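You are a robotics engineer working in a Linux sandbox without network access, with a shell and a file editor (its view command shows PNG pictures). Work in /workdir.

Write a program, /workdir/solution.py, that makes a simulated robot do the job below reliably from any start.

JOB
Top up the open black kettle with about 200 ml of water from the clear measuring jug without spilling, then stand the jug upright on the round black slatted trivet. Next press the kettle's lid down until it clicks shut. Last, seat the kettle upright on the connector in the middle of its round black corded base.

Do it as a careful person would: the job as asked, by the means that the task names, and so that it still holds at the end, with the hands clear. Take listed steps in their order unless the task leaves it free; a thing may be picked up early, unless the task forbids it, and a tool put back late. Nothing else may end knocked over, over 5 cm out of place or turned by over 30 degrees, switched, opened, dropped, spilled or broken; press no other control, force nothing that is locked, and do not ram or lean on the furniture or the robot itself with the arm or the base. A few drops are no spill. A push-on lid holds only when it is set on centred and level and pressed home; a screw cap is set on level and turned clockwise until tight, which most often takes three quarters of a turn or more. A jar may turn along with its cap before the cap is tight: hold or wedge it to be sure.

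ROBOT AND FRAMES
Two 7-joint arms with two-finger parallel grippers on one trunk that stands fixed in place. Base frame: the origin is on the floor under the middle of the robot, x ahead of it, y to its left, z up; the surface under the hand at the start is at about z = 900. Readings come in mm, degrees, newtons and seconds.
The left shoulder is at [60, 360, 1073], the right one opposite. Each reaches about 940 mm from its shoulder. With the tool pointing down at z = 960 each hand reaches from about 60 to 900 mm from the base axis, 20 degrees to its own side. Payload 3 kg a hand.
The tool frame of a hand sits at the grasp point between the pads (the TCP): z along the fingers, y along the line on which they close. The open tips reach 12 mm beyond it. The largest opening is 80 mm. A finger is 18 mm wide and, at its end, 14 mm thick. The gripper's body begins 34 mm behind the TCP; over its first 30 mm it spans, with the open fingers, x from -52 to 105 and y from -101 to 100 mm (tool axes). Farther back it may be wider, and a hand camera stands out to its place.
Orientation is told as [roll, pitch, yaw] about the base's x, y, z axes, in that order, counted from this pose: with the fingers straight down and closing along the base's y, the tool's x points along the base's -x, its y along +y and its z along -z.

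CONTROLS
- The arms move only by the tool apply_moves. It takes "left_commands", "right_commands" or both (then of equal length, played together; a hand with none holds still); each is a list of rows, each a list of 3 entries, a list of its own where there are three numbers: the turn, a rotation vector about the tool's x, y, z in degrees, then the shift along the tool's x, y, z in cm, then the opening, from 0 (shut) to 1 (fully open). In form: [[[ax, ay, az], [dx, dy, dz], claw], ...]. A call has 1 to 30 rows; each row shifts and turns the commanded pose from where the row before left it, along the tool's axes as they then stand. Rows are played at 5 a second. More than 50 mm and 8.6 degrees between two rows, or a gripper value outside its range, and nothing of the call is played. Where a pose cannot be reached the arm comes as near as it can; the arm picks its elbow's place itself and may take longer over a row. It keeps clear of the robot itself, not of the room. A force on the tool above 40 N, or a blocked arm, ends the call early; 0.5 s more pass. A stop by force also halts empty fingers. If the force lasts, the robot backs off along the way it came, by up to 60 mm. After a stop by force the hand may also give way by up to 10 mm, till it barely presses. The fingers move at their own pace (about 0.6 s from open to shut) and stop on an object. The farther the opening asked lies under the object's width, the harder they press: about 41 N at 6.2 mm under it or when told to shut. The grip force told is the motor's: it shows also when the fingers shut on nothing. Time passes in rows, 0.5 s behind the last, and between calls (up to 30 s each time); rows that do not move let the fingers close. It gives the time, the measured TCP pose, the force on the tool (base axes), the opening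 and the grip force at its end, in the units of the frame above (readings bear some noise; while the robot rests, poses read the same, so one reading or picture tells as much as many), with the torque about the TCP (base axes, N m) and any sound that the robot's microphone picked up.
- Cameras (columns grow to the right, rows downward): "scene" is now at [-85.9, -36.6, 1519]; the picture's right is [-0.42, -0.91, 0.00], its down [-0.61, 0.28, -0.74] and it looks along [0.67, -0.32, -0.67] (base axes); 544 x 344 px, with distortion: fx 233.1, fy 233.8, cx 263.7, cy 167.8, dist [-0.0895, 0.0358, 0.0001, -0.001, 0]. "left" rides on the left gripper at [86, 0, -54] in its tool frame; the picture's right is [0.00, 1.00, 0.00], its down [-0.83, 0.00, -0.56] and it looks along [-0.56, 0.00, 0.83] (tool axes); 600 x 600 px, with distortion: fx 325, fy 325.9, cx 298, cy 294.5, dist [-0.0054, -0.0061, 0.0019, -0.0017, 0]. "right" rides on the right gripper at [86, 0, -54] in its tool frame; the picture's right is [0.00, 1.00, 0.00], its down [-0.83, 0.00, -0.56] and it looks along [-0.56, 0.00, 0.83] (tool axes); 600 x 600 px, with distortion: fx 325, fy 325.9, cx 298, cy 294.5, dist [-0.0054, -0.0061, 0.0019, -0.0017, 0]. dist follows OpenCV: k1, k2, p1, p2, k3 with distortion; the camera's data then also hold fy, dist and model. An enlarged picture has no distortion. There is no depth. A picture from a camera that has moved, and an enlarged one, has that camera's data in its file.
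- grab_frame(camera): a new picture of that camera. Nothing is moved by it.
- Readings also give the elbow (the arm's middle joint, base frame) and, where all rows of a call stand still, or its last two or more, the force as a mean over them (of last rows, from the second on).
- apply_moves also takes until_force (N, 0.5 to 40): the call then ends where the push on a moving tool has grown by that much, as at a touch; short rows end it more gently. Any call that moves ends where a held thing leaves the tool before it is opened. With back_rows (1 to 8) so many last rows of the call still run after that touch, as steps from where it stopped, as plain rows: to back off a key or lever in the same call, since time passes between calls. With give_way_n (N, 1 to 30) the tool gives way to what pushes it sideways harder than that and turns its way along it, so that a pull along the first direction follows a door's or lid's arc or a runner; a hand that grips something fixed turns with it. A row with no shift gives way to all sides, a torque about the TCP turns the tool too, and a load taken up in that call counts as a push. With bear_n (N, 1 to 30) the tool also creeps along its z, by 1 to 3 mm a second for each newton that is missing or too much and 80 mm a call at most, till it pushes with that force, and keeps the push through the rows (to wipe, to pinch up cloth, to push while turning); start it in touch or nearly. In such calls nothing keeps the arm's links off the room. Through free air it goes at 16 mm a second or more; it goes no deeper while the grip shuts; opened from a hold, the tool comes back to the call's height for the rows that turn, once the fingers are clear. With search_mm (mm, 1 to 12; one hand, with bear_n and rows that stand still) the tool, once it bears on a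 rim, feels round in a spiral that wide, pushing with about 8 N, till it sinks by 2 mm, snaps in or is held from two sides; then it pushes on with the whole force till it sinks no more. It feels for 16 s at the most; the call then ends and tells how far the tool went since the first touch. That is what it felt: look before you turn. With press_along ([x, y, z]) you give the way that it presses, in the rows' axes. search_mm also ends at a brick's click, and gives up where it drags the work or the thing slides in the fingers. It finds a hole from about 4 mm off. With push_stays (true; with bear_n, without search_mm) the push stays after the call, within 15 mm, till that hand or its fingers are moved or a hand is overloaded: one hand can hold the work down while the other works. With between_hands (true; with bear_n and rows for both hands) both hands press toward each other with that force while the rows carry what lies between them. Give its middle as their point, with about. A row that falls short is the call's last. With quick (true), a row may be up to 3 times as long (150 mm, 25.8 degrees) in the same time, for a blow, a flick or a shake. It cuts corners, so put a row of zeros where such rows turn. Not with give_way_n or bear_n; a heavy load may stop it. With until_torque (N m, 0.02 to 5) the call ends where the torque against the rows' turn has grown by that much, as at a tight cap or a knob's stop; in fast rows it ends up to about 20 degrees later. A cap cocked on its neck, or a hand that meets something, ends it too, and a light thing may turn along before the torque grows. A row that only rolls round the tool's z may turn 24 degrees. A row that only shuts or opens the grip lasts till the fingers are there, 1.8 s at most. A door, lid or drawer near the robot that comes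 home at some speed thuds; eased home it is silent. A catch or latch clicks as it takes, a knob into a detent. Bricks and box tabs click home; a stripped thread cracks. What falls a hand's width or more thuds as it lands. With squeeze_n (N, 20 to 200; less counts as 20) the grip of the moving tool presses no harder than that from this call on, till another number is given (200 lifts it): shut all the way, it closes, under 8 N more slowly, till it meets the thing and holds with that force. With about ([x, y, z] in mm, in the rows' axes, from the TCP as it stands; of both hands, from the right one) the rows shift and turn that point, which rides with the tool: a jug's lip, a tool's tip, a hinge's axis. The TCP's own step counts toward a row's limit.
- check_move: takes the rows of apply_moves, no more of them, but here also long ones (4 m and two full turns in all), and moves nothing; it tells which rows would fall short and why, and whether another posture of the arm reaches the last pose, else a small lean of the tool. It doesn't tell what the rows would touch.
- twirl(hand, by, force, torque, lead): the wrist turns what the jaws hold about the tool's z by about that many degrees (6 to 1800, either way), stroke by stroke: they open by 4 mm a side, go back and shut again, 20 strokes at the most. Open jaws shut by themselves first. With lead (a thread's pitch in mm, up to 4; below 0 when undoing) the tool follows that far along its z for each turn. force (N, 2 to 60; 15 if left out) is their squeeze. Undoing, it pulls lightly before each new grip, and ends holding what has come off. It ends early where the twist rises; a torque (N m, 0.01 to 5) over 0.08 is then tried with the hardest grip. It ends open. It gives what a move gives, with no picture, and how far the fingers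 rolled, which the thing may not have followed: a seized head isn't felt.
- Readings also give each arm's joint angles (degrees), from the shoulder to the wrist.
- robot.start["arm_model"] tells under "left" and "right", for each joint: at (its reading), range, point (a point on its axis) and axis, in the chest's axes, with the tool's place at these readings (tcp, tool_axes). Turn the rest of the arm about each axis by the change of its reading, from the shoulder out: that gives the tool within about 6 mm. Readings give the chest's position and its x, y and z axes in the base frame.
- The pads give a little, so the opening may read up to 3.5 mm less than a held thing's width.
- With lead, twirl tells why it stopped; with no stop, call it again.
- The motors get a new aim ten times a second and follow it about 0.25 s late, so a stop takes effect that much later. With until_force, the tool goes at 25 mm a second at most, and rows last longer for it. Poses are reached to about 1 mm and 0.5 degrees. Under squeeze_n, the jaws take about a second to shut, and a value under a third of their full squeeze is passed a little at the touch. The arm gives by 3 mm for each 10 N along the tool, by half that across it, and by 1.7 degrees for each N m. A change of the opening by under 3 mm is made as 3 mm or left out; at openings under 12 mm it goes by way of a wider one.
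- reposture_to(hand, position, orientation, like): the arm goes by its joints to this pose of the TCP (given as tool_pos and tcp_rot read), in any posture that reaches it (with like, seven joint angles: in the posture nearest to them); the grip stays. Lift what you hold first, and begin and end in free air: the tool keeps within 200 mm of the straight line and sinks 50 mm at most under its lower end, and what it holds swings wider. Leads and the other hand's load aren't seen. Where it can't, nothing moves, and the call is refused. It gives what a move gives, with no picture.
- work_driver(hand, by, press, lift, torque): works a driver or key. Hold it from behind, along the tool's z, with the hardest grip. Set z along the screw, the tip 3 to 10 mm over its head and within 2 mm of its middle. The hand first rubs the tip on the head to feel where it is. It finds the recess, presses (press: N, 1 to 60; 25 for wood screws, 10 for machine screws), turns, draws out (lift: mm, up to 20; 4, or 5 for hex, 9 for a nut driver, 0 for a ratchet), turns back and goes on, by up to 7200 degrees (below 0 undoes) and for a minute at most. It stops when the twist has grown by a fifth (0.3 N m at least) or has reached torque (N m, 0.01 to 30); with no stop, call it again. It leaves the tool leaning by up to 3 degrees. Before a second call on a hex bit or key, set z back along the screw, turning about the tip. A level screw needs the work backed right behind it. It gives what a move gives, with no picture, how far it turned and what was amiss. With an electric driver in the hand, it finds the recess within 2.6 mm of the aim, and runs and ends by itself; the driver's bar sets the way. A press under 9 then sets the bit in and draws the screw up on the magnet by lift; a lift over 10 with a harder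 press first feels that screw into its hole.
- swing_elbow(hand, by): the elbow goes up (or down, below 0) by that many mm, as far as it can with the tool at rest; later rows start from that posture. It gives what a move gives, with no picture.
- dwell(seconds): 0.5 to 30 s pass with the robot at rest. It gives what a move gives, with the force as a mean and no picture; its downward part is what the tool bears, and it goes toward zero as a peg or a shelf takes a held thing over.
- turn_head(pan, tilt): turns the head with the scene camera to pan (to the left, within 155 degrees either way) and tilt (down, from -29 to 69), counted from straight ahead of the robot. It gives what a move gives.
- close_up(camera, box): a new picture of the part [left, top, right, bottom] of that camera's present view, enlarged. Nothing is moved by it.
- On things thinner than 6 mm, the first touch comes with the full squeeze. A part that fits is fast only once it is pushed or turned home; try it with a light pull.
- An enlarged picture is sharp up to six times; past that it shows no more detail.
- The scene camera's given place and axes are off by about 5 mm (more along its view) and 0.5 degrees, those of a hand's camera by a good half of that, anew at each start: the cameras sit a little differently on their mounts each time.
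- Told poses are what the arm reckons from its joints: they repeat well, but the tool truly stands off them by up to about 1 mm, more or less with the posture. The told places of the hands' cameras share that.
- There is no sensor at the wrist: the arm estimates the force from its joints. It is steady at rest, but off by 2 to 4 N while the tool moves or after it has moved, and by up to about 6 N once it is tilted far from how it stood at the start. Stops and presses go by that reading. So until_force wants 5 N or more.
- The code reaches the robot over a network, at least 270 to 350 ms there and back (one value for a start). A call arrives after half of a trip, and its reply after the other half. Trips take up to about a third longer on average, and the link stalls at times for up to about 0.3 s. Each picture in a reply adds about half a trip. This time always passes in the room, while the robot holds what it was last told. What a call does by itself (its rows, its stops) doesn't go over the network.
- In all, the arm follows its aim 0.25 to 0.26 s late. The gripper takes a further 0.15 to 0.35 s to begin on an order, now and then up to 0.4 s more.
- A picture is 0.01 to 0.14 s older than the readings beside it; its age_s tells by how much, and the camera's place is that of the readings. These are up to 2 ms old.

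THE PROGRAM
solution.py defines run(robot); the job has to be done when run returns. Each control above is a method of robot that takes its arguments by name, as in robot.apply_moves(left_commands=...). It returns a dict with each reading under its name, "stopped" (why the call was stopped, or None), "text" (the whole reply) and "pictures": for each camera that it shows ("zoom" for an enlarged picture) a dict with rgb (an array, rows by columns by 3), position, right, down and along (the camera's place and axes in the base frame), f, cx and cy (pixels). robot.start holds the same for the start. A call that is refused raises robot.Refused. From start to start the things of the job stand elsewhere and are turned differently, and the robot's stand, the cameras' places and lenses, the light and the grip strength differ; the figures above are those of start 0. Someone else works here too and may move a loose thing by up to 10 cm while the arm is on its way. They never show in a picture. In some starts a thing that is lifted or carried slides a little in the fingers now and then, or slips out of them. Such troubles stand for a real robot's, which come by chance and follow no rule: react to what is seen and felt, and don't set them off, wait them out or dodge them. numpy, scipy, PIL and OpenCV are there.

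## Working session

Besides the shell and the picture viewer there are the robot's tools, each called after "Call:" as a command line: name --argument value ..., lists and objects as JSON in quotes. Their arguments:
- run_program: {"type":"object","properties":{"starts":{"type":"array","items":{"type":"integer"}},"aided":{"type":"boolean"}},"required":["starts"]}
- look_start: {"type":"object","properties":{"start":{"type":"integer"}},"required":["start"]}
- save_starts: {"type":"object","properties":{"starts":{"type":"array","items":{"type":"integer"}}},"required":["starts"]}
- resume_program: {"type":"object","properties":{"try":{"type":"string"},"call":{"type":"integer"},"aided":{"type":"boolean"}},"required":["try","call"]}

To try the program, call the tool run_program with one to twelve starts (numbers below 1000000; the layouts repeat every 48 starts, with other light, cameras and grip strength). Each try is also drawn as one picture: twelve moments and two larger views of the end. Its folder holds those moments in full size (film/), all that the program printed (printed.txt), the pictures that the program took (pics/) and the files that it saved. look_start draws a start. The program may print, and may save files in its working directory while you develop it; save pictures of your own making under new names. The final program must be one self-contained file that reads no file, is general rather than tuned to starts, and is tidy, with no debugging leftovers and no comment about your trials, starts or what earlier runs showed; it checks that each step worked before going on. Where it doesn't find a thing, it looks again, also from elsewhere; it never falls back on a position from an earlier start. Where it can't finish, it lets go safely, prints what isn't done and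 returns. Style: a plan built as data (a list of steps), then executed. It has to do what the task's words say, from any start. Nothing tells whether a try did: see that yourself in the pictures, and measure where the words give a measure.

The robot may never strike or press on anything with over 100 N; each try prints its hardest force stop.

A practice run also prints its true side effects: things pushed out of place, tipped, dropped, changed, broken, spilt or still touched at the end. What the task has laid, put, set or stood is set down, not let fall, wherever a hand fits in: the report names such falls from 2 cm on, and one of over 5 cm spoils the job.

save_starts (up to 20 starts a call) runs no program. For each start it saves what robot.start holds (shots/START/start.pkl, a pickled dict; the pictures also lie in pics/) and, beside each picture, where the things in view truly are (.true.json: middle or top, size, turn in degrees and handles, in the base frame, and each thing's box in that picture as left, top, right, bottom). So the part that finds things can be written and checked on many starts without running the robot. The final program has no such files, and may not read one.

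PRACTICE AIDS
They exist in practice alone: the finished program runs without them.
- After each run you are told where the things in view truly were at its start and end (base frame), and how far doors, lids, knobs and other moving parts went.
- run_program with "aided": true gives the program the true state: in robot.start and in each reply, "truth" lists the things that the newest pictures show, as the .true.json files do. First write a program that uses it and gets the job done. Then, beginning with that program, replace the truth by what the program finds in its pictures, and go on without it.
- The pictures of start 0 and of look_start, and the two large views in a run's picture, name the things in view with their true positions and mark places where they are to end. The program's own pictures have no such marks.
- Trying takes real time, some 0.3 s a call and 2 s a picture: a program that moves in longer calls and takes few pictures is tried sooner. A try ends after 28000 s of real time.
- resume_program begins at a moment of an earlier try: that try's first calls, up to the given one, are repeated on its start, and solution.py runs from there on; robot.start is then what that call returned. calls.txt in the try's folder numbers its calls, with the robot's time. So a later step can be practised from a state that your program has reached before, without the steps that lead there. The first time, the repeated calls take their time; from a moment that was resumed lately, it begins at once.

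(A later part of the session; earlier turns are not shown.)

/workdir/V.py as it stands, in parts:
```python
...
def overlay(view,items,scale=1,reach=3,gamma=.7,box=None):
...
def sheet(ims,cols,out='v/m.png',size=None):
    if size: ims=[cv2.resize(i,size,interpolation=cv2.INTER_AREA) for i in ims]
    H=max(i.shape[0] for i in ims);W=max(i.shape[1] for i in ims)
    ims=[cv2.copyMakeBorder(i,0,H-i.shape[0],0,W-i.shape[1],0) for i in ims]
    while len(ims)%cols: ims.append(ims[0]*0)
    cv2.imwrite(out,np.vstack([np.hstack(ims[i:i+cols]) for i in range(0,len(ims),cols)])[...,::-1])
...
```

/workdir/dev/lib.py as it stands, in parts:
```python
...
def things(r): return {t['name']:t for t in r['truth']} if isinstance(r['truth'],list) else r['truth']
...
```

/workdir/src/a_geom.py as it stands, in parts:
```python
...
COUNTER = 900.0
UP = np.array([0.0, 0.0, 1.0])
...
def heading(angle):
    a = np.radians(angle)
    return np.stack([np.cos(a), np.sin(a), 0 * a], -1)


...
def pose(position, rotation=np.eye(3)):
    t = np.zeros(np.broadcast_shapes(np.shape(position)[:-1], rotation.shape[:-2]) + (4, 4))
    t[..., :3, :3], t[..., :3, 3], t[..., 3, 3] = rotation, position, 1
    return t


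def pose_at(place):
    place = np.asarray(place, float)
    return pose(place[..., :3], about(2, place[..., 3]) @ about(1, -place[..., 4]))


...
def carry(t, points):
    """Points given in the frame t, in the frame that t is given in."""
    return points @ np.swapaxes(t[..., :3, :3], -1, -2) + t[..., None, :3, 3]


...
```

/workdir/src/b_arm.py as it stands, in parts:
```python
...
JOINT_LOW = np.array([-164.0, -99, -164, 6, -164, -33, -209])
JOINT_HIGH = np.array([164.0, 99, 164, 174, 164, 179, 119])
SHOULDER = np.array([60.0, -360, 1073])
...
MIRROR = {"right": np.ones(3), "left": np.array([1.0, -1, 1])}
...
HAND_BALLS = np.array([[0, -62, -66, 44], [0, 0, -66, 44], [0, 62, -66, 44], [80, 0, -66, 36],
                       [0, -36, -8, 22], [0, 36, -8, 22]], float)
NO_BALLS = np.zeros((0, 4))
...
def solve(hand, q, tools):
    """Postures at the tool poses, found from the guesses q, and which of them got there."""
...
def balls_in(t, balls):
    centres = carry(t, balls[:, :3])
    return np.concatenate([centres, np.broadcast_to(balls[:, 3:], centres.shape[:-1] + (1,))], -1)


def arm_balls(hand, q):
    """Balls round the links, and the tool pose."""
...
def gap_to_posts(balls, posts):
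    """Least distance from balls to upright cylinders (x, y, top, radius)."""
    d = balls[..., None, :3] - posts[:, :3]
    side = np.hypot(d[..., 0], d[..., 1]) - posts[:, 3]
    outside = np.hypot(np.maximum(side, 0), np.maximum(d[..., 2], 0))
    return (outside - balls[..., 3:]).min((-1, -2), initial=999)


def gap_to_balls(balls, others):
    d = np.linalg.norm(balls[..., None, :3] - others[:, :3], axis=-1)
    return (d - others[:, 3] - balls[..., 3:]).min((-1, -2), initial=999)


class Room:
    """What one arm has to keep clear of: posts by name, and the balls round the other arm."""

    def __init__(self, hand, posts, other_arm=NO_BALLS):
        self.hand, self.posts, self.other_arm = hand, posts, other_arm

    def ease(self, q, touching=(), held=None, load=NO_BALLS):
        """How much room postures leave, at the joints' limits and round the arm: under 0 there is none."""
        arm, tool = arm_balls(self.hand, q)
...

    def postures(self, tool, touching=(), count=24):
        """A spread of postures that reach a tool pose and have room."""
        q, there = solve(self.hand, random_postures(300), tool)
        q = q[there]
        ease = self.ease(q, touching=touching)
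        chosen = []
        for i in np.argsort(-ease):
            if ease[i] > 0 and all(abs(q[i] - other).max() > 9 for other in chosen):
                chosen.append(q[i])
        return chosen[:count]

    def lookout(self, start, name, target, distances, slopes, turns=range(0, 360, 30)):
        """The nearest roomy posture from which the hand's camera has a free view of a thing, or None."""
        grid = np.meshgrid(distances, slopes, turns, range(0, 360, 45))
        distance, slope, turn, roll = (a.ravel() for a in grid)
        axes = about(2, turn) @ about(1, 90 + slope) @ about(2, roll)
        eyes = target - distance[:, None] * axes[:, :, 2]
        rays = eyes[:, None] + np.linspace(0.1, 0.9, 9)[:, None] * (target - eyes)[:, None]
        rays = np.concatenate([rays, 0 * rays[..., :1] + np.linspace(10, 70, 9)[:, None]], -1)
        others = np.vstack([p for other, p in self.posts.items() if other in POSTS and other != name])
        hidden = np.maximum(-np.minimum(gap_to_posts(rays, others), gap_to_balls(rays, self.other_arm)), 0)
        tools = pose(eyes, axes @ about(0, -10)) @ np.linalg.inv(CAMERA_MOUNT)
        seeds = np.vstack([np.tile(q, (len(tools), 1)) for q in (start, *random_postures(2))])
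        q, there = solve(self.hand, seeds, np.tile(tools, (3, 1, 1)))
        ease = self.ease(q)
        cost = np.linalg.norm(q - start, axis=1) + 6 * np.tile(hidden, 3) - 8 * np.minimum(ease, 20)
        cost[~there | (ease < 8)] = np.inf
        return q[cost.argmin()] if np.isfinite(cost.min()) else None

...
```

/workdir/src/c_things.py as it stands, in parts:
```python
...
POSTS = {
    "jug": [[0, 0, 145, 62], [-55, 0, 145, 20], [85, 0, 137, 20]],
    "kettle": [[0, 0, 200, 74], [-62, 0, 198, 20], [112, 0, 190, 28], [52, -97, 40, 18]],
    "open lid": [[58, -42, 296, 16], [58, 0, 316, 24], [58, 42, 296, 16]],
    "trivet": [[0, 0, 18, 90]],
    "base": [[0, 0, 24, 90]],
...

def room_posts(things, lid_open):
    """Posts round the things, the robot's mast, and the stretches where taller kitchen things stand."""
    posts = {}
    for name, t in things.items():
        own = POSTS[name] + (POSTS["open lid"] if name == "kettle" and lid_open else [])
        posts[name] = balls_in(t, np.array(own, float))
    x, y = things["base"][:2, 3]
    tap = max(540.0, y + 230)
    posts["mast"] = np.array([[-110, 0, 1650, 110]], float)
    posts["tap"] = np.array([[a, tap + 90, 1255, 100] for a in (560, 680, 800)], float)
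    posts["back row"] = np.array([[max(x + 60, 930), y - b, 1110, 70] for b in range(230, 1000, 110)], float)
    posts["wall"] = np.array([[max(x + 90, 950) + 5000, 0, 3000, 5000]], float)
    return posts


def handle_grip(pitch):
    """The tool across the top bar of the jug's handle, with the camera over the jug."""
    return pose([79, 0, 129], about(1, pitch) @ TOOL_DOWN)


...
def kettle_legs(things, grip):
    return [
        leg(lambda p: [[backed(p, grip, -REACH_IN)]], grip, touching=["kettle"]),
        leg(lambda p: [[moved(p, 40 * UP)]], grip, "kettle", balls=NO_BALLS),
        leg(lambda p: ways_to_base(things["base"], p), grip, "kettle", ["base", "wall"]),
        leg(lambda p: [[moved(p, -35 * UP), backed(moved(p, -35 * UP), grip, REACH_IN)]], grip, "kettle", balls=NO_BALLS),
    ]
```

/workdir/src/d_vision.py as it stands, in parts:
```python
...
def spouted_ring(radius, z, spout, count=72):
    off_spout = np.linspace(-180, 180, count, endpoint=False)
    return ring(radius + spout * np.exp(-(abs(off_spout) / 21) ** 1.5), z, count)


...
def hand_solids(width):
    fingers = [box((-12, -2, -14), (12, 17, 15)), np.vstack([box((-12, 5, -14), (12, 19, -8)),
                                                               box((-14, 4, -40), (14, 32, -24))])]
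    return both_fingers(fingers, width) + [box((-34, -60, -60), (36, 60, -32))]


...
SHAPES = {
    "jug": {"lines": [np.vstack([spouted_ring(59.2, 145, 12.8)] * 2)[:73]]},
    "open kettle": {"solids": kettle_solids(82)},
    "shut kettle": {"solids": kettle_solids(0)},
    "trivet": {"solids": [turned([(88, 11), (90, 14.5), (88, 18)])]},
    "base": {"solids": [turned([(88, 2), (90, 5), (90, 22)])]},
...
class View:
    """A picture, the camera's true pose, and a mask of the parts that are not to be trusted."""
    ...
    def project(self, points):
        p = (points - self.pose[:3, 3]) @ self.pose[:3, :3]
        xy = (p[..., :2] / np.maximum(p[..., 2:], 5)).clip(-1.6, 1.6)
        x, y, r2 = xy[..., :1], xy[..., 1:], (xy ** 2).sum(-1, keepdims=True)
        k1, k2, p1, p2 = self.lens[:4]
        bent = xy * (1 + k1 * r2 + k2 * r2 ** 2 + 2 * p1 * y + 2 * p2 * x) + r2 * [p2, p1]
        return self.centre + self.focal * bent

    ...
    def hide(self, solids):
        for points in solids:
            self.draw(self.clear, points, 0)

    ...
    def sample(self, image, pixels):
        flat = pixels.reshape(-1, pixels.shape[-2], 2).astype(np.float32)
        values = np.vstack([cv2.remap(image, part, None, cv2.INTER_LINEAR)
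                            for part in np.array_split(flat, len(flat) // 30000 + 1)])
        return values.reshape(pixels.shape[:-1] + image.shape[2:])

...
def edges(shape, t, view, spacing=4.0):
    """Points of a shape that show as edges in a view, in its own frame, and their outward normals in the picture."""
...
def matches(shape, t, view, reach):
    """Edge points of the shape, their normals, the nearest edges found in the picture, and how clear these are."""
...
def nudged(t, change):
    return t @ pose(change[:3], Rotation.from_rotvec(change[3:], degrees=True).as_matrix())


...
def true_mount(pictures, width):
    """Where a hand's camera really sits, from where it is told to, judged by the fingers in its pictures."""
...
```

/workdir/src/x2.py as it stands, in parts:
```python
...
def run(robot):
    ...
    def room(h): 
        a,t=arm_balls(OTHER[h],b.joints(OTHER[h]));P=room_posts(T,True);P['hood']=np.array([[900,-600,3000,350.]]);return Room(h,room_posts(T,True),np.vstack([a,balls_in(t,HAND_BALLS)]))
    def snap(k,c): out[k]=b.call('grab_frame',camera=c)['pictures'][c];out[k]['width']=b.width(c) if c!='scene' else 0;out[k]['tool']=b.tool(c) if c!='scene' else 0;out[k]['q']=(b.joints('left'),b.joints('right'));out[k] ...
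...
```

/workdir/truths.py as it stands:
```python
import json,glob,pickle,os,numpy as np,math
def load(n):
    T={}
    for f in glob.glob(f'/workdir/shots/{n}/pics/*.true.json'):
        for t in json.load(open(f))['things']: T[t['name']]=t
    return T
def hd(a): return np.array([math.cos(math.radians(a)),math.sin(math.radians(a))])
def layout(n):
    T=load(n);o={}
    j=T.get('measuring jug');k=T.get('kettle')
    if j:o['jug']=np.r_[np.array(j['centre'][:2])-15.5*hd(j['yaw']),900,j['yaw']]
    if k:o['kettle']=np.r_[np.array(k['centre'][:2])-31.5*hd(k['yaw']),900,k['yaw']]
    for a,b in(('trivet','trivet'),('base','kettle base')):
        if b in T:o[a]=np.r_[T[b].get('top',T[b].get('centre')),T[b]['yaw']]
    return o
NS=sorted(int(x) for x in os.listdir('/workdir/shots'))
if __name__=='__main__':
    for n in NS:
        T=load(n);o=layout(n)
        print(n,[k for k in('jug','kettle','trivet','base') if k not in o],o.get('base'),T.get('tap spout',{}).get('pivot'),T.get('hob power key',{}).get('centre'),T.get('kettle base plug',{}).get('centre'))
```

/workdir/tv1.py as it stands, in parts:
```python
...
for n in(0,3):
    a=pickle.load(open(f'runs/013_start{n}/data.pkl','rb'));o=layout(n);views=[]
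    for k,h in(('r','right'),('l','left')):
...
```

```bash
cd /workdir; cat > tk.py <<'E'
from V import *
ims=[]
for n in(0,3):
    a=pickle.load(open(f'runs/013_start{n}/data.pkl','rb'));T=load(n);key=np.array(T['hob power key']['centre']);print(key)
    X,Y=np.meshgrid(np.arange(-350,560,1.0),np.arange(1150,-500,-1.0),indexing='ij');P=np.stack([X+key[0],Y+key[1],900+0*X],-1)
    out=None
    for k,h in(('r','right'),('l','left')):
        m,_=true_mount([a[k],a['start'][h]],80);v=View(a[k],m);im=v.sample(v.rgb,v.project(P))
        out=im if out is None else np.where((Y>450)[...,None],im,out)
    out=np.ascontiguousarray((255*(out/255)**.7).astype(np.uint8)[::-1])
    for x in range(-300,560,100): cv2.line(out,(0,559-x),(1650,559-x),(0,255,0),1);cv2.putText(out,str(x),(0,559-x),0,.6,(0,0,255),2)
    for y in range(-400,1150,100): cv2.line(out,(1150-y,0),(1150-y,910),(0,255,0),1);cv2.putText(out,str(y),(1150-y,900),0,.6,(0,0,255),2)
    ims.append(out)
sheet(ims,1)
E
python3 tk.py
```

```text
[ 524. -490.  905.]Traceback (most recent call last):
  File "/workdir/tk.py", line 4, in <module>
    a=pickle.load(open(f'runs/013_start{n}/data.pkl','rb'));T=load(n);key=np.array(T['hob power key']['centre']);print(key)
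                                                                                   ~^^^^^^^^^^^^^^^^^
KeyError: 'hob power key'
```

```bash
cd /workdir; python3 - <<'E'
from truths import *
import pickle
for n in NS[:14]:
    T=load(n);print(n,[(k,v.get('centre',v.get('top'))) for k,v in T.items() if k not in('measuring jug','kettle','trivet','kettle lid','kettle base')])
E
sed -i "s/key=np.array(T\['hob power key'\]\['centre'\])/key={0:np.array([524,-490]),3:np.array([574,-390])}[n]/" tk.py; python3 tk.py
```

```text
0 [('hob power key', [524.0, -490.0, 905.0])]
1 [('tap spout', [712.0, 640.0, 1172.0])]
2 [('tap spout', [662.0, 590.0, 1172.0])]
3 [('tap spout', [612.0, 590.0, 1172.0]), ('tap lever', [690.0, 530.0, 972.0]), ('kettle base plug', [938.0, 400.0, 1090.0])]
4 []
5 []
6 [('duck piece', [630.0, -533.0, 921.0]), ('hob power key', [474.0, -390.0, 905.0]), ('minus key', [474.0, -435.0, 905.0]), ('plus key', [474.0, -475.0, 905.0])]
7 [('kettle switch', [460.0, 271.0, 922.0])]
8 [('tap spout', [662.0, 590.0, 1172.0])]
9 []
10 []
11 [('tap spout', [662.0, 590.0, 1172.0])]
12 []
13 []
[ 524 -490]
[ 574 -390]
```

View /workdir/v/m.png

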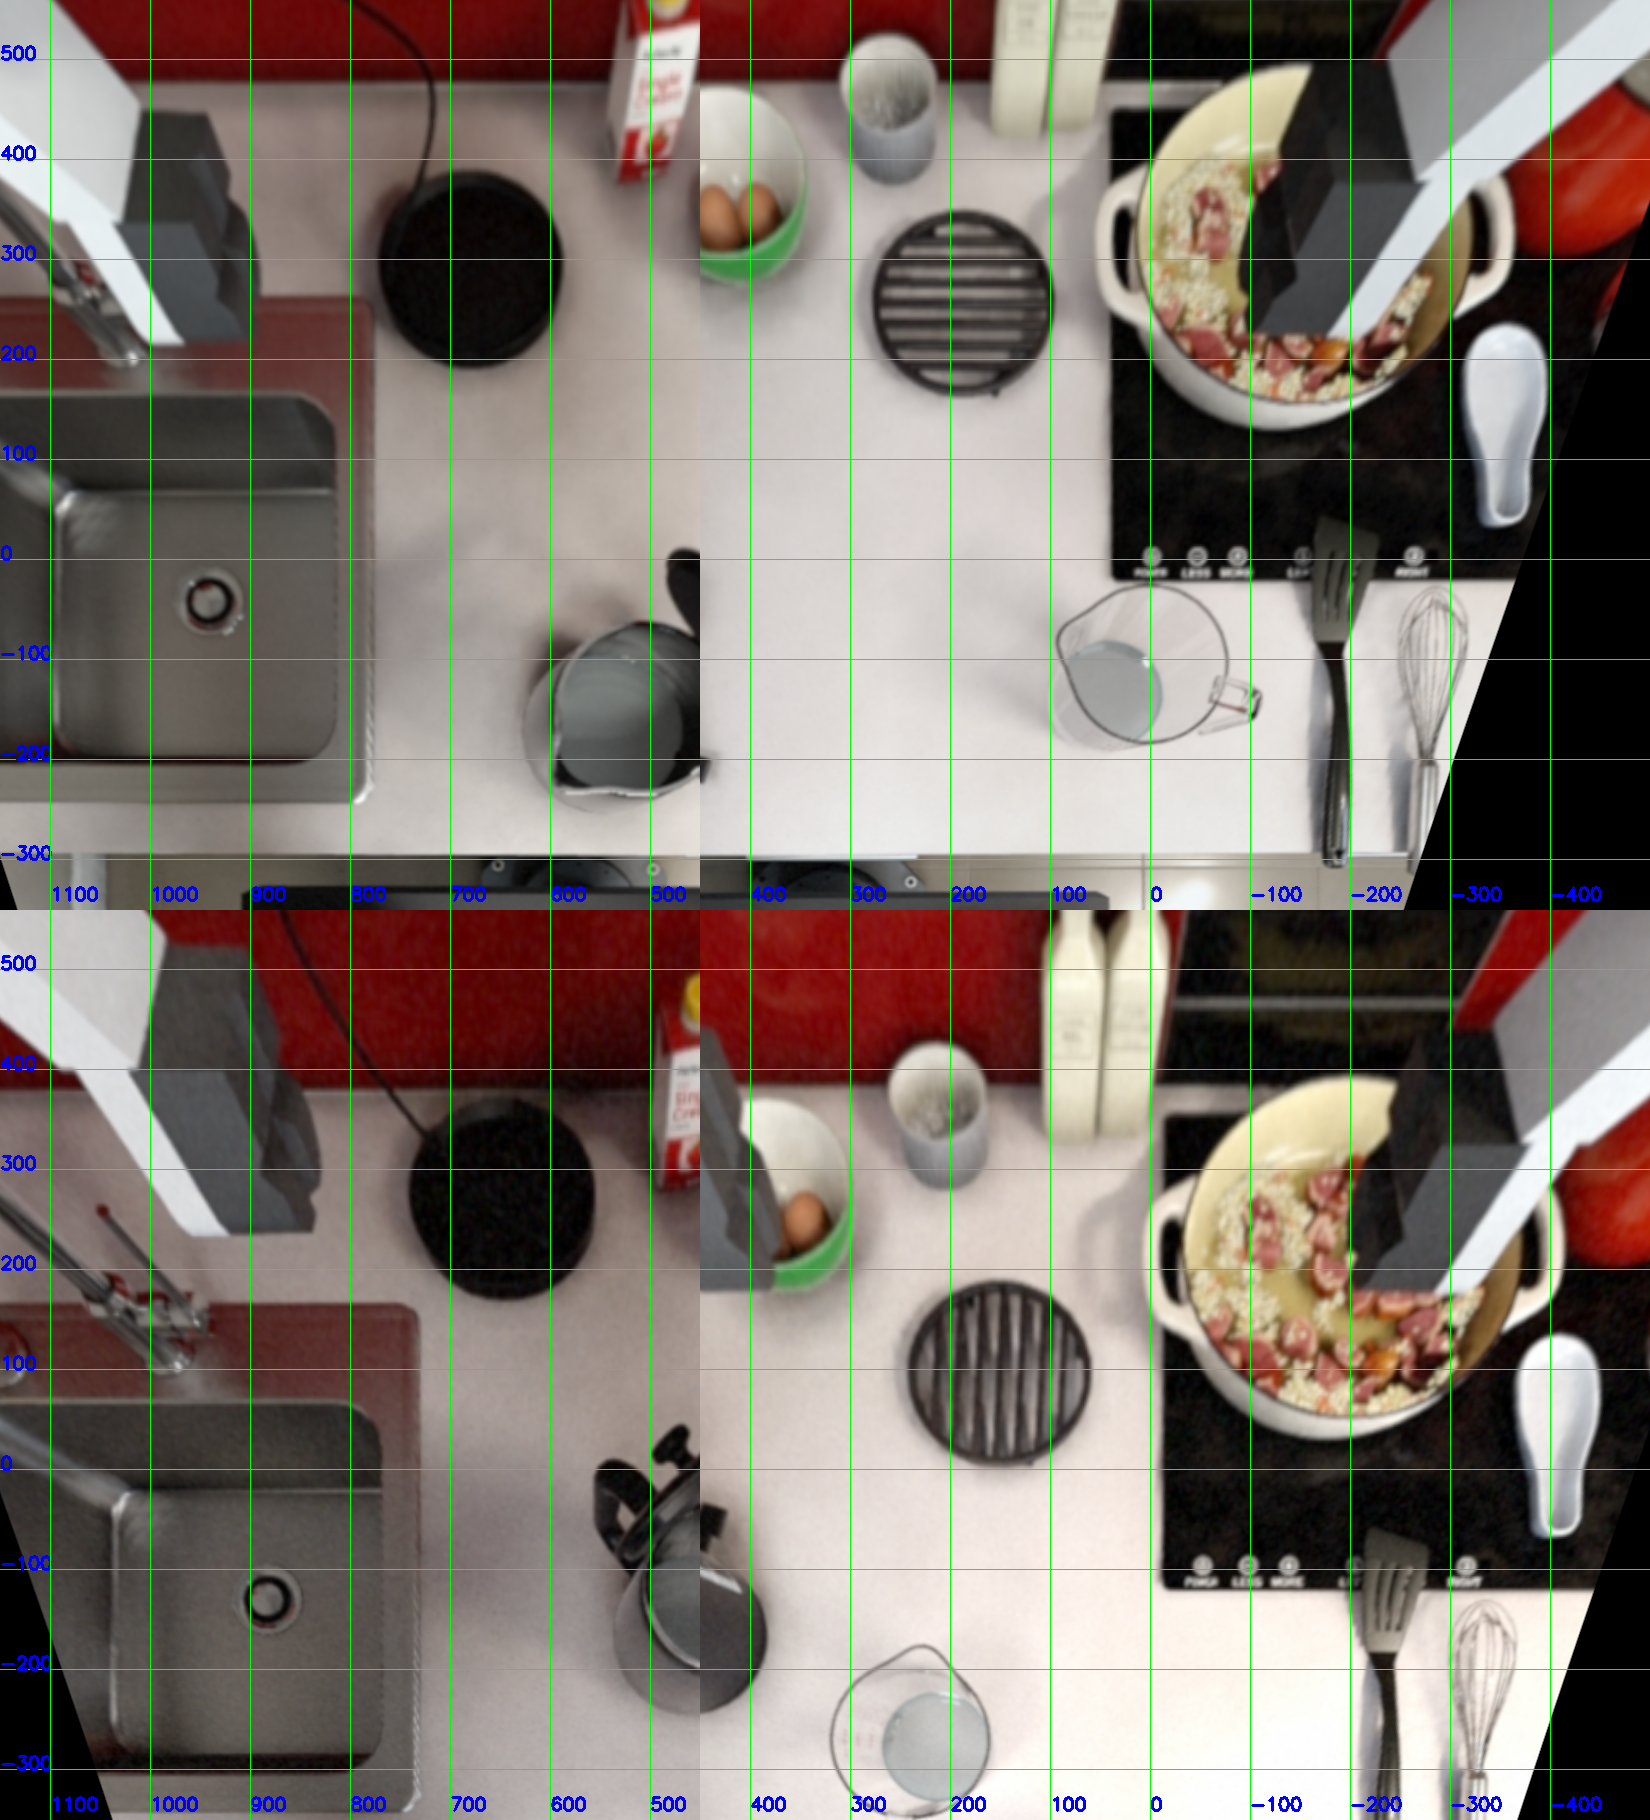

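```bash
cd /workdir; python3 - <<'E'
s=open('src/b_arm.py').read()
i=s.index('class Room:');j=s.index('    def postures(')
s=s[:i]+'''def gap_to_blocks(balls, blocks):
    d = np.maximum(blocks[:, 0] - balls[..., None, :3], balls[..., None, :3] - blocks[:, 1])
    return (np.sqrt((np.maximum(d, 0) ** 2).sum(-1)) - balls[..., 3:]).min((-1, -2), initial=999)


class Room:
    """What one arm has to keep clear of: the things as posts by name, fixed blocks, and the other arm's balls."""

    def __init__(self, hand, posts, blocks, other_arm=NO_BALLS):
        self.hand, self.posts, self.blocks, self.other_arm = hand, posts, blocks, other_arm

    def posts_but(self, *names):
        return np.vstack([NO_BALLS] + [posts for name, posts in self.posts.items() if name not in names])

    def ease(self, q, touching=(), held=None, load=NO_BALLS):
        """How much room postures leave, at the joints' limits and round the arm: under 0 there is none."""
        arm, tool = arm_balls(self.hand, q)
        hand = balls_in(tool, np.vstack([HAND_BALLS, load]))
        both = np.concatenate([arm, hand], -2)
        gap = np.minimum.reduce([
            gap_to_posts(arm, self.posts_but(held)) - 10,
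            gap_to_posts(hand, self.posts_but(held, *touching)),
            gap_to_blocks(both, self.blocks),
            gap_to_balls(both, self.other_arm) - 20,
            gap_to_balls(hand, np.array([[*SHOULDER * MIRROR[self.hand], 130]])),
            (arm[..., 2] - arm[..., 3]).min(-1) - COUNTER - 20,
            (hand[..., 2] - hand[..., 3])[..., :len(HAND_BALLS)].min(-1) - COUNTER - 20])
        joints = np.minimum(q - JOINT_LOW, JOINT_HIGH - q).min(-1) - 3
        return np.minimum.reduce([gap / 2, joints, q[..., 3] - 28])

'''+s[j:]
s=s.replace('''        others = np.vstack([p for other, p in self.posts.items() if other in POSTS and other != name])
        hidden = np.maximum(-np.minimum(gap_to_posts(rays, others), gap_to_balls(rays, self.other_arm)), 0)
''','''        hidden = np.maximum(-np.minimum(gap_to_posts(rays, self.posts_but(name)), gap_to_balls(rays, self.other_arm)), 0)
''')
open('src/b_arm.py','w').write(s)
s=open('src/c_things.py').read()
i=s.index('def room_posts');j=s.index('def handle_grip')
s=s[:i]+'''# Blocks round what stands in the kitchen, and its free worktop, from the hob's near left corner.
KITCHEN = {
    "wall": [(498, -2000, 0), (900, 2000, 2000)],
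    "hood": [(38, -900, 720), (498, 5, 2000)],
    "tap": [(20, 915, 0), (270, 1030, 350)],
    "pot": [(120, -340, 0), (440, 5, 140)],
    "bottles": [(440, 0, 0), (498, 130, 270)],
    "mug": [(390, 175, 0), (480, 262, 100)],
    "bowl": [(295, 310, 0), (460, 460, 85)],
    "carton": [(395, 440, 0), (470, 505, 210)],
    "utensils": [(-290, -360, 0), (60, -195, 35)],
}
WORKTOP = np.array([(-276, -190), (498, 738)])
MAST = np.array([(-220, -110, 0), (-10, 110, 1650)])


def room_posts(things, lid_open):
    lid = {"kettle": POSTS["open lid"]} if lid_open else {}
    return {name: balls_in(t, np.array(POSTS[name] + lid.get(name, []), float)) for name, t in things.items()}


def room_blocks(hob):
    return np.array([MAST, *(np.array(list(KITCHEN.values())) + hob)])


'''+s[j:]
s=s.replace('["base", "wall"]','["base"]')
open('src/c_things.py','w').write(s)
s=open('src/x2.py').read()
s=s.replace("P=room_posts(T,True);P['hood']=np.array([[900,-600,3000,350.]]);return Room(h,room_posts(T,True),","return Room(h,room_posts(T,True),room_blocks(np.array({0:[504,-450,900],1:[554,-350,900]}[int(abs(T['jug'][1,3]+437)>5)])),")
open('src/x2.py','w').write(s)
E
cat src/a_geom.py src/b_arm.py src/c_things.py src/e_robot.py src/x2.py > solution.py
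```

```text
(no output)
```

Call:
run_program --starts '[0,1]' --aided true

```text
start 0: the program ran to its end; ended at 59 s after 38 calls; force stops 0; side effects: none; picture: runs/014_start0/film.png
truly, at the start (base frame, mm): measuring jug middle [377.0, -452.0, 972.0], turned -107.0 degrees; kettle middle [372.0, 39.0, 998.0], turned -48.0 degrees; trivet top [768.0, -304.0, 918.0], turned -91.0 degrees; kettle lid middle [387.0, 24.0, 1156.0], turned to 81.8 degrees (shut 0.0, open 82.0); kettle base top [804.0, 193.0, 917.0], turned 18.0 degrees; hob power key middle [524.0, -490.0, 905.0], slid to -0.0 (shut 0.0, open 2.0)
truly, at the end (base frame, mm): measuring jug middle [377.0, -452.0, 972.0], turned -107.0 degrees; kettle middle [372.0, 39.0, 998.0], turned -48.0 degrees; trivet top [768.0, -304.0, 918.0], turned -91.0 degrees; kettle lid middle [387.0, 24.0, 1156.0], turned to 81.8 degrees (shut 0.0, open 82.0); kettle base top [804.0, 193.0, 917.0], turned 18.0 degrees; hob power key middle [524.0, -490.0, 905.0], slid to -0.0 (shut 0.0, open 2.0)
truly, parts that move: kettle lid turns from 0 (shut) to 82 (open) degrees: 81.8 at the start, 81.8 to 81.8 on the way, 81.8 at the end; hob power key slides from 0 (shut) to 2 (open) mm: -0 at the start, -0 to -0 on the way, -0 at the end; kettle switch turns from 0 (shut) to 14 (open) degrees: 0 at the start, 0 to 0 on the way, 0 at the end; minus key slides from 0 (shut) to 2 (open) mm: -0 at the start, -0 to -0 on the way, -0 at the end; plus key slides from 0 (shut) to 2 (open) mm: -0 at the start, -0 to -0 on the way, -0 at the end; top drawer unit drawer slides from 0 (shut) to 635 (open) mm: 0 at the start, 0 to 0 on the way, 0 at the end; left zone key slides from 0 (shut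) to 2 (open) mm: -0 at the start, -0 to -0 on the way, -0 at the end; right zone key slides from 0 (shut) to 2 (open) mm: -0 at the start, -0 to -0 on the way, -0 at the end
none jug 35 [0]
none kettle 25 [60]
none kettle 35 [0]
none kettle 50 [120]

start 1: the program ran to its end; ended at 69 s after 43 calls; force stops 0; side effects: none; picture: runs/014_start1/film.png
truly, at the start (base frame, mm): measuring jug middle [404.0, -275.0, 972.0], turned -38.0 degrees; kettle middle [468.0, 178.0, 998.0], turned -111.0 degrees; trivet top [730.0, -194.0, 918.0], turned -109.0 degrees; kettle lid middle [460.0, 157.0, 1156.0], turned to 81.8 degrees (shut 0.0, open 82.0); kettle base top [737.0, 219.0, 917.0], turned -59.0 degrees; tap spout middle [712.0, 640.0, 1172.0], turned to 0.0 degrees (shut 0.0, open 60.0)
truly, at the end (base frame, mm): measuring jug middle [404.0, -275.0, 972.0], turned -38.0 degrees; kettle middle [468.0, 178.0, 998.0], turned -111.0 degrees; trivet top [730.0, -194.0, 918.0], turned -109.0 degrees; kettle lid middle [460.0, 157.0, 1156.0], turned to 81.8 degrees (shut 0.0, open 82.0); kettle base top [737.0, 219.0, 917.0], turned -59.0 degrees; tap spout middle [712.0, 640.0, 1172.0], turned to 0.0 degrees (shut 0.0, open 60.0)
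truly, parts that move: kettle lid turns from 0 (shut) to 82 (open) degrees: 81.8 at the start, 81.8 to 81.8 on the way, 81.8 at the end; tap spout turns from 0 (shut) to 60 (open) degrees: 0 at the start, 0 to 0 on the way, 0 at the end; kettle switch turns from 0 (shut) to 14 (open) degrees: 0 at the start, 0 to 0 on the way, 0 at the end; top drawer unit drawer slides from 0 (shut) to 635 (open) mm: 0 at the start, 0 to 0 on the way, 0 at the end; hob power key slides from 0 (shut) to 2 (open) mm: -0 at the start, -0 to -0 on the way, -0 at the end; minus key slides from 0 (shut) to 2 (open) mm: -0 at the start, -0 to -0 on the way, -0 at the end; plus key slides from 0 (shut) to 2 (open) mm: -0 at the start, -0 to -0 on the way, -0 at the end; left zone key slides from 0 (shut) to 2 (open) mm: -0 at the start, -0 to -0 on the way, -0 at the end
none jug 35 [0]
no free way for the left arm
the left arm did not get to its posture
none kettle 50 [120]
```

```bash
cd /workdir; cut -c1-330 runs/014_start1/calls.txt | sed -n 22,43p; cat > tv2.py <<'E'
from V import *
ims=[]
for n in(0,1):
    a=pickle.load(open(f'runs/014_start{n}/data.pkl','rb'));o=layout(n)
    for k,p in a.items():
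        if isinstance(k,tuple) and k[0]==sys.argv[1]:
            v=View(p);c=v.project(o[k[0]][:3]+[0,0,80 if k[0]=='jug' else 150]).round().astype(int)
            im=cv2.copyMakeBorder(p['rgb'],200,200,200,200,0)[c[1]+30:c[1]+370,c[0]+30:c[0]+370];ims.append(im)
sheet(ims,5,size=(380,380))
E
python3 tv2.py jug
```

```text
22 31.1 s reposture_to
23 33.4 s reposture_to
24 33.7 s grab_frame
25 38.2 s reposture_to
26 40.3 s reposture_to
27 42.2 s reposture_to
28 44.2 s reposture_to
29 46.5 s reposture_to
30 48.5 s reposture_to
31 48.8 s grab_frame
32 51.0 s reposture_to
33 53.7 s reposture_to
34 54.0 s grab_frame
35 56.7 s reposture_to
36 58.6 s reposture_to
37 60.5 s reposture_to
38 60.8 s grab_frame
39 62.9 s reposture_to
40 63.3 s grab_frame
41 65.2 s reposture_to
42 66.9 s reposture_to
43 68.7 s reposture_to
```

View /workdir/v/m.png

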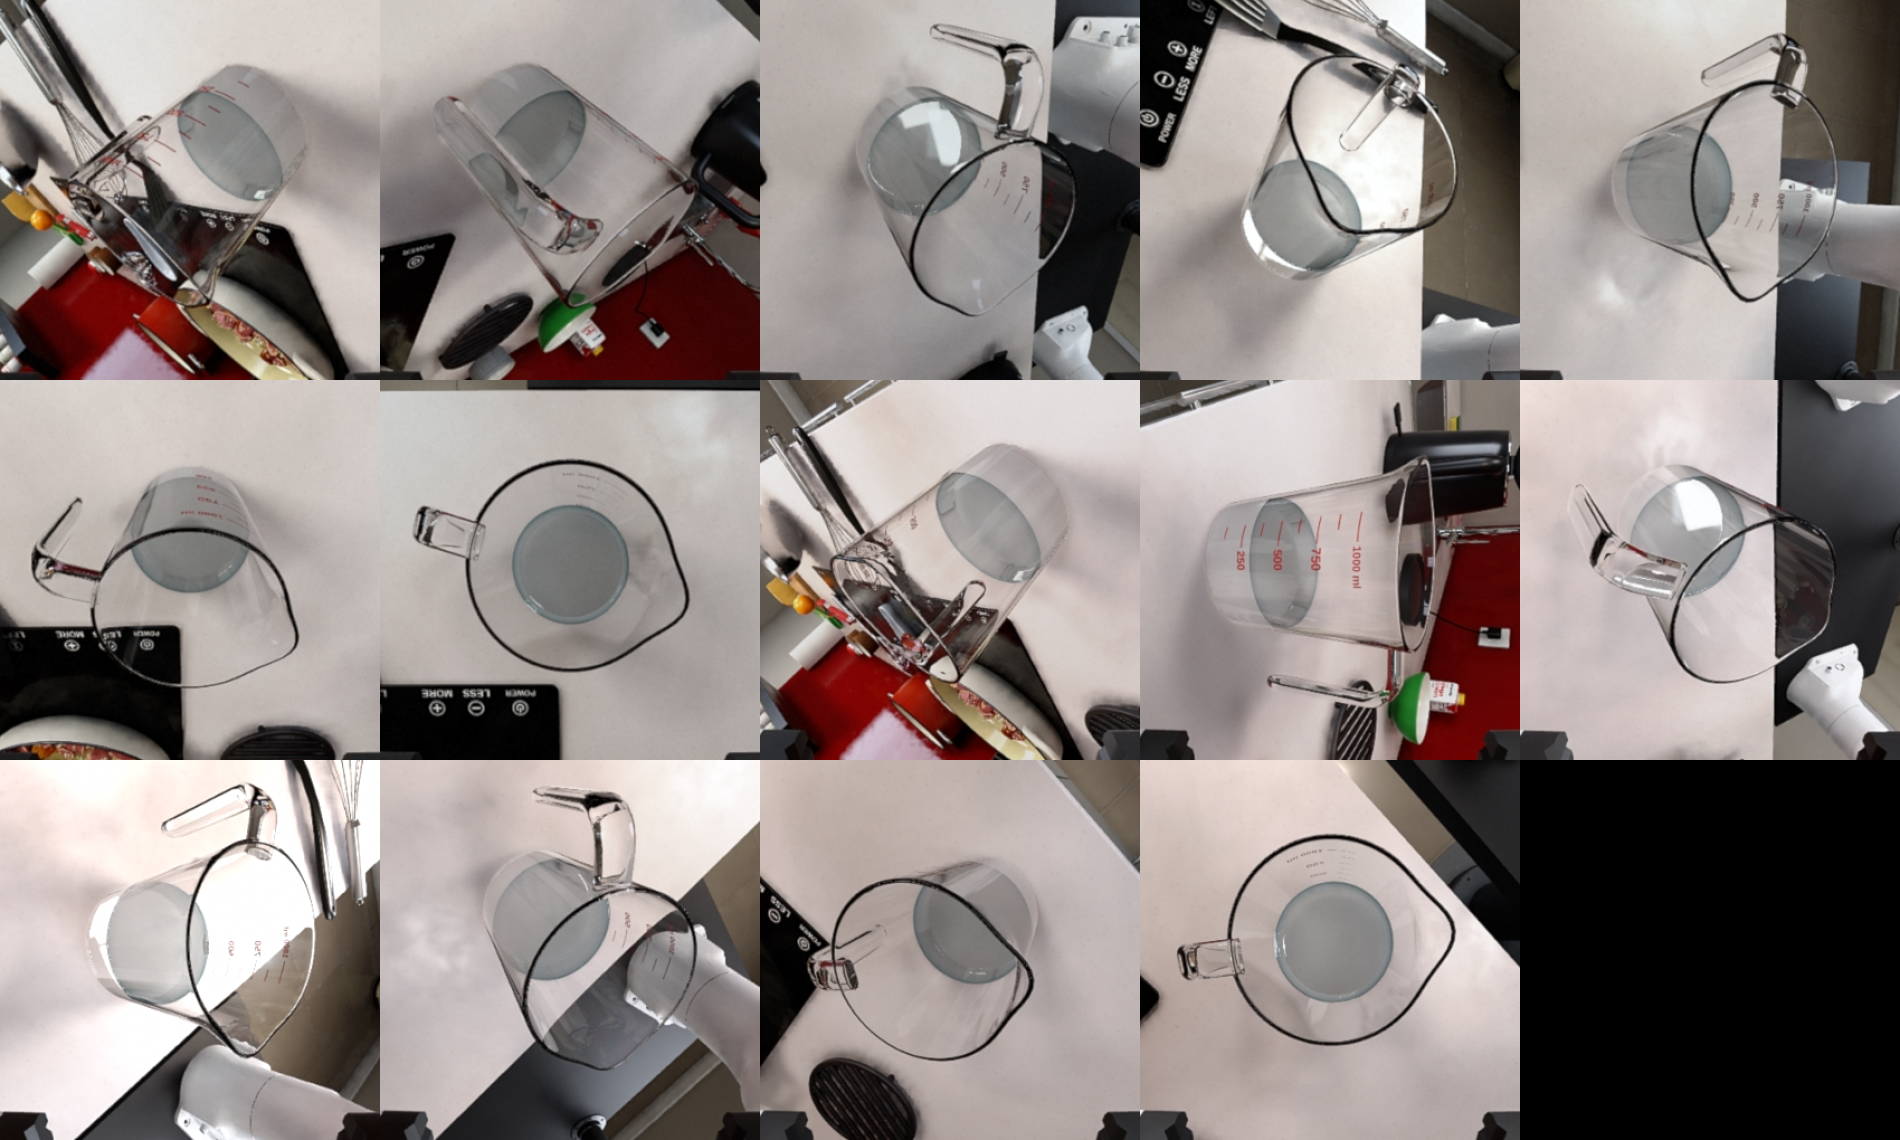

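```bash
cd /workdir; cat > bundle.py <<'E'
from V import *
from scipy.optimize import least_squares
from scipy.spatial import cKDTree
def data(name,minslope=0):
    out=[]
    for n in(0,1):
        a=pickle.load(open(f'runs/014_start{n}/data.pkl','rb'));ks=[k for k in a if isinstance(k,tuple) and k[0]==name]
        m,sh=true_mount([a[k] for k in ks[-3:]],80);vs=[]
        for k in ks:
            if k[1]<minslope: continue
            v=View(a[k],m);v.hide([carry(a[k]['tool'],s) for s in hand_solids(80)]);v.base=v.pose.copy();vs.append(v)
        o=layout(n)[name];out.append((vs,np.r_[o[:2],o[3]]))
    return out
def bundle(make,p0,sig,D,reaches=(7,5,4,3),verbose=True):
    p0=np.array(p0,float);sig=np.array(sig,float);k=len(p0)
    x=np.r_[p0,np.concatenate([np.r_[d[1],0,0,0,0,0,0] for d in D])];x0=x.copy();S=np.r_[sig,np.tile([5,5,5,1,1,1,.3,.3,.3],len(D))]
    def setup(x):
        sh=make(x[:k]);o=[]
        for i,(vs,_) in enumerate(D):
            y=x[k+9*i:k+9*i+9];t=pose_at([y[0],y[1],900,y[2],0])
            for v in vs: v.pose=nudged(v.base,y[3:]);o.append((sh,t,v))
        return o
    for r in reaches:
        F=[]
        for sh,t,v in setup(x):
            p,n,f,c=matches(sh,t,v,r);F.append((f[c>.4],n[c>.4]))
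        def res(x):
            o=[]
            for (sh,t,v),(f,fn) in zip(setup(x),F):
                p,n=edges(sh,t,v,2.0);u=v.project(carry(t,p));i=cKDTree(np.c_[u,6*n]).query(np.c_[f,6*fn])[1]
                o.append(((u[i]-f)*n[i]).sum(1))
            return np.concatenate(o)
        for it in range(2):
            e=res(x);J=np.column_stack([(res(x+.1*S[i]*np.eye(len(x))[i])-e)/(.1*S[i]) for i in range(len(x))])
            J[abs(J*S*.1)>3]=0
            w=.3/(1+(e/(.22*r))**2)
            x=x-np.linalg.solve(J.T*w@J+np.diag(S**-2.),J.T*w@e+(x-x0)/S**2)
        e=res(x);print(r,'med',np.median(abs(e)).round(2),'in1',(abs(e)<1).mean().round(2),len(e))
    np.set_printoptions(precision=2);print(x[:k]);print((x-x0)[k:].reshape(-1,9))
    return setup(x)
def show(items,z,half=170,size=450,cols=4):
    ims=[]
    for sh,t,v in items:
        s=size/(2*half);im=overlay(v,[(sh,t)],s,gamma=.6);c=((v.project(t[:3,3]+z*UP)+.5)*s).round().astype(int)+size
        ims.append(cv2.copyMakeBorder(im,size,size,size,size,0)[c[1]-size//2:c[1]+size//2,c[0]-size//2:c[0]+size//2])
    sheet(ims,cols)
E
cat > bj.py <<'E'
from bundle import *
def make(p):
    a=np.linspace(-180,180,73);a=np.where(a<0,a,a);off=180-abs(np.linspace(0,360,73)-180)  # angle from handle
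    o=180-off;b=np.exp(-(o/p[3])**p[4])
    return {'lines':[heading(np.linspace(0,360,73))*(p[0]+p[2]*b)[:,None]+(p[1]+p[5]*b)[:,None]*UP]}
show(bundle(make,[59.2,145,12.8,21,1.5,0],[3,3,4,8,1,4],data('jug',45)),100,130,380,5)
E
python3 bj.py
```

```text
7 med 0.47 in1 0.84 1174
5 med 0.43 in1 0.85 1149
4 med 0.48 in1 0.85 1147
3 med 0.46 in1 0.85 1129
[ 58.75 144.39  11.87  17.15   1.99   0.13]
[[-0.83 -1.38 -0.43  1.06  0.64 -0.28  0.12 -0.37  0.15]
 [-0.09 -0.7   0.18  0.29  0.45  0.49  0.17 -0.09 -0.11]]
```

View /workdir/v/m.png

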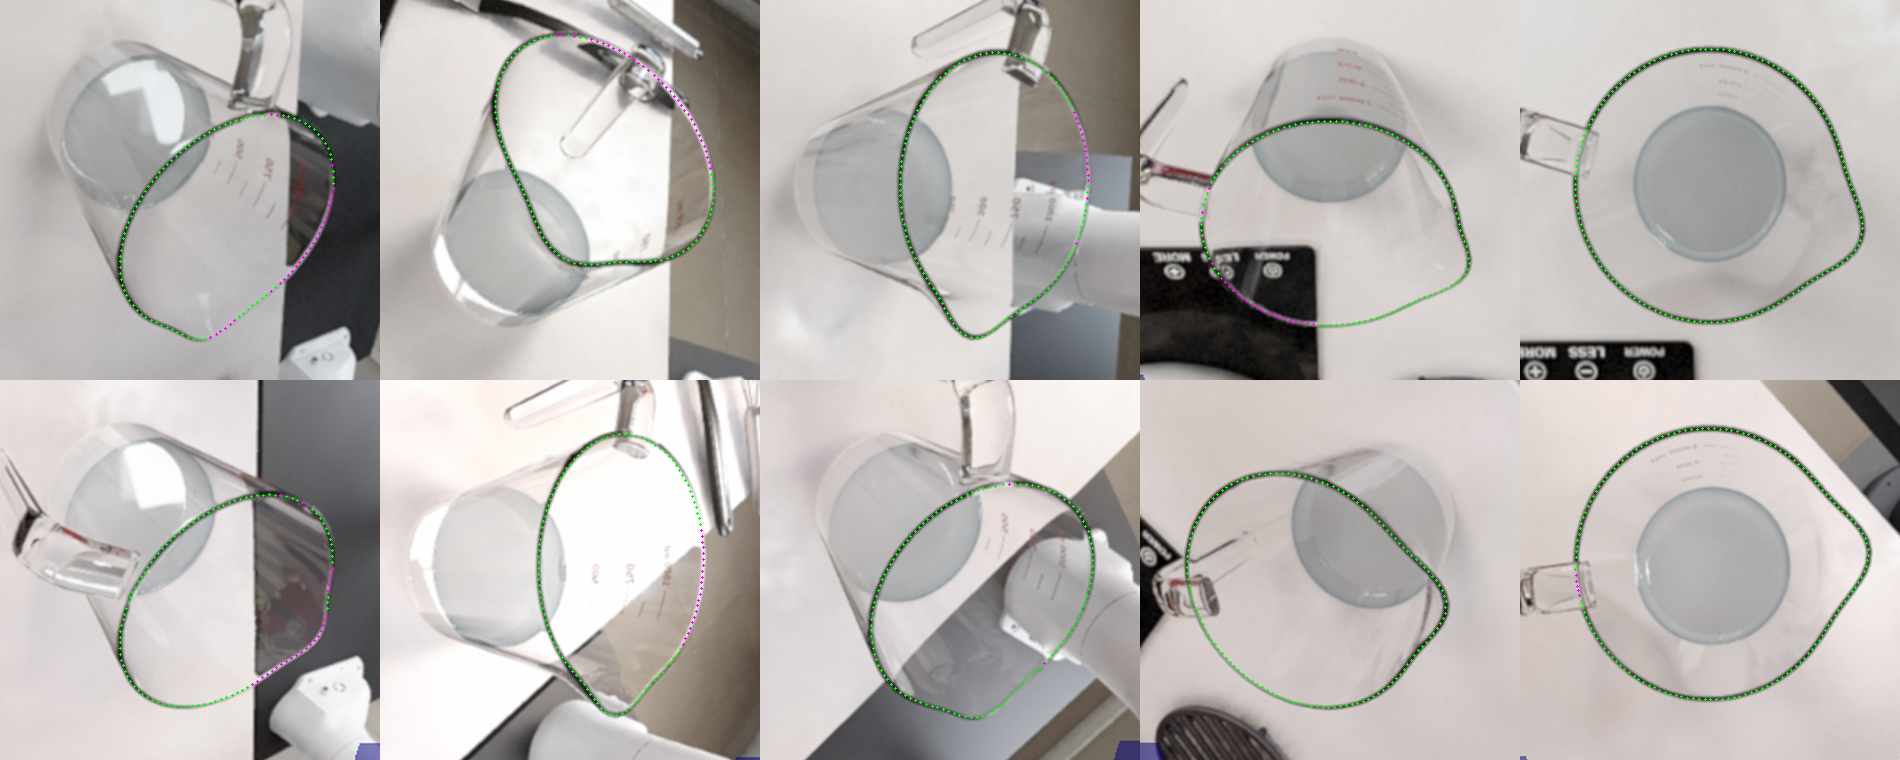

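```bash
cd /workdir; python3 - <<'E'
s=open('src/d_vision.py').read()
s=s.replace("np.exp(-(abs(off_spout) / 21) ** 1.5)","np.exp(-(off_spout / 17.2) ** 2)").replace("spouted_ring(59.2, 145, 12.8)","spouted_ring(58.75, 144.5, 12)")
open('src/d_vision.py','w').write(s)
E
cat > bk.py <<'E'
from bundle import *
D=data('kettle')
show(bundle(lambda p:SHAPES['open kettle'],[0],[1],D,(6,4)),150,150,480,4)
E
python3 bk.py
```

```text
6 med 1.21 in1 0.44 2230
4 med 0.9 in1 0.53 2108
[0.]
[[-0.8   0.25 -0.41  0.32  0.89 -1.82 -0.    0.14 -0.19]
 [-0.58  0.9  -0.35 -0.39  0.23 -1.32  0.08  0.22  0.  ]]
```

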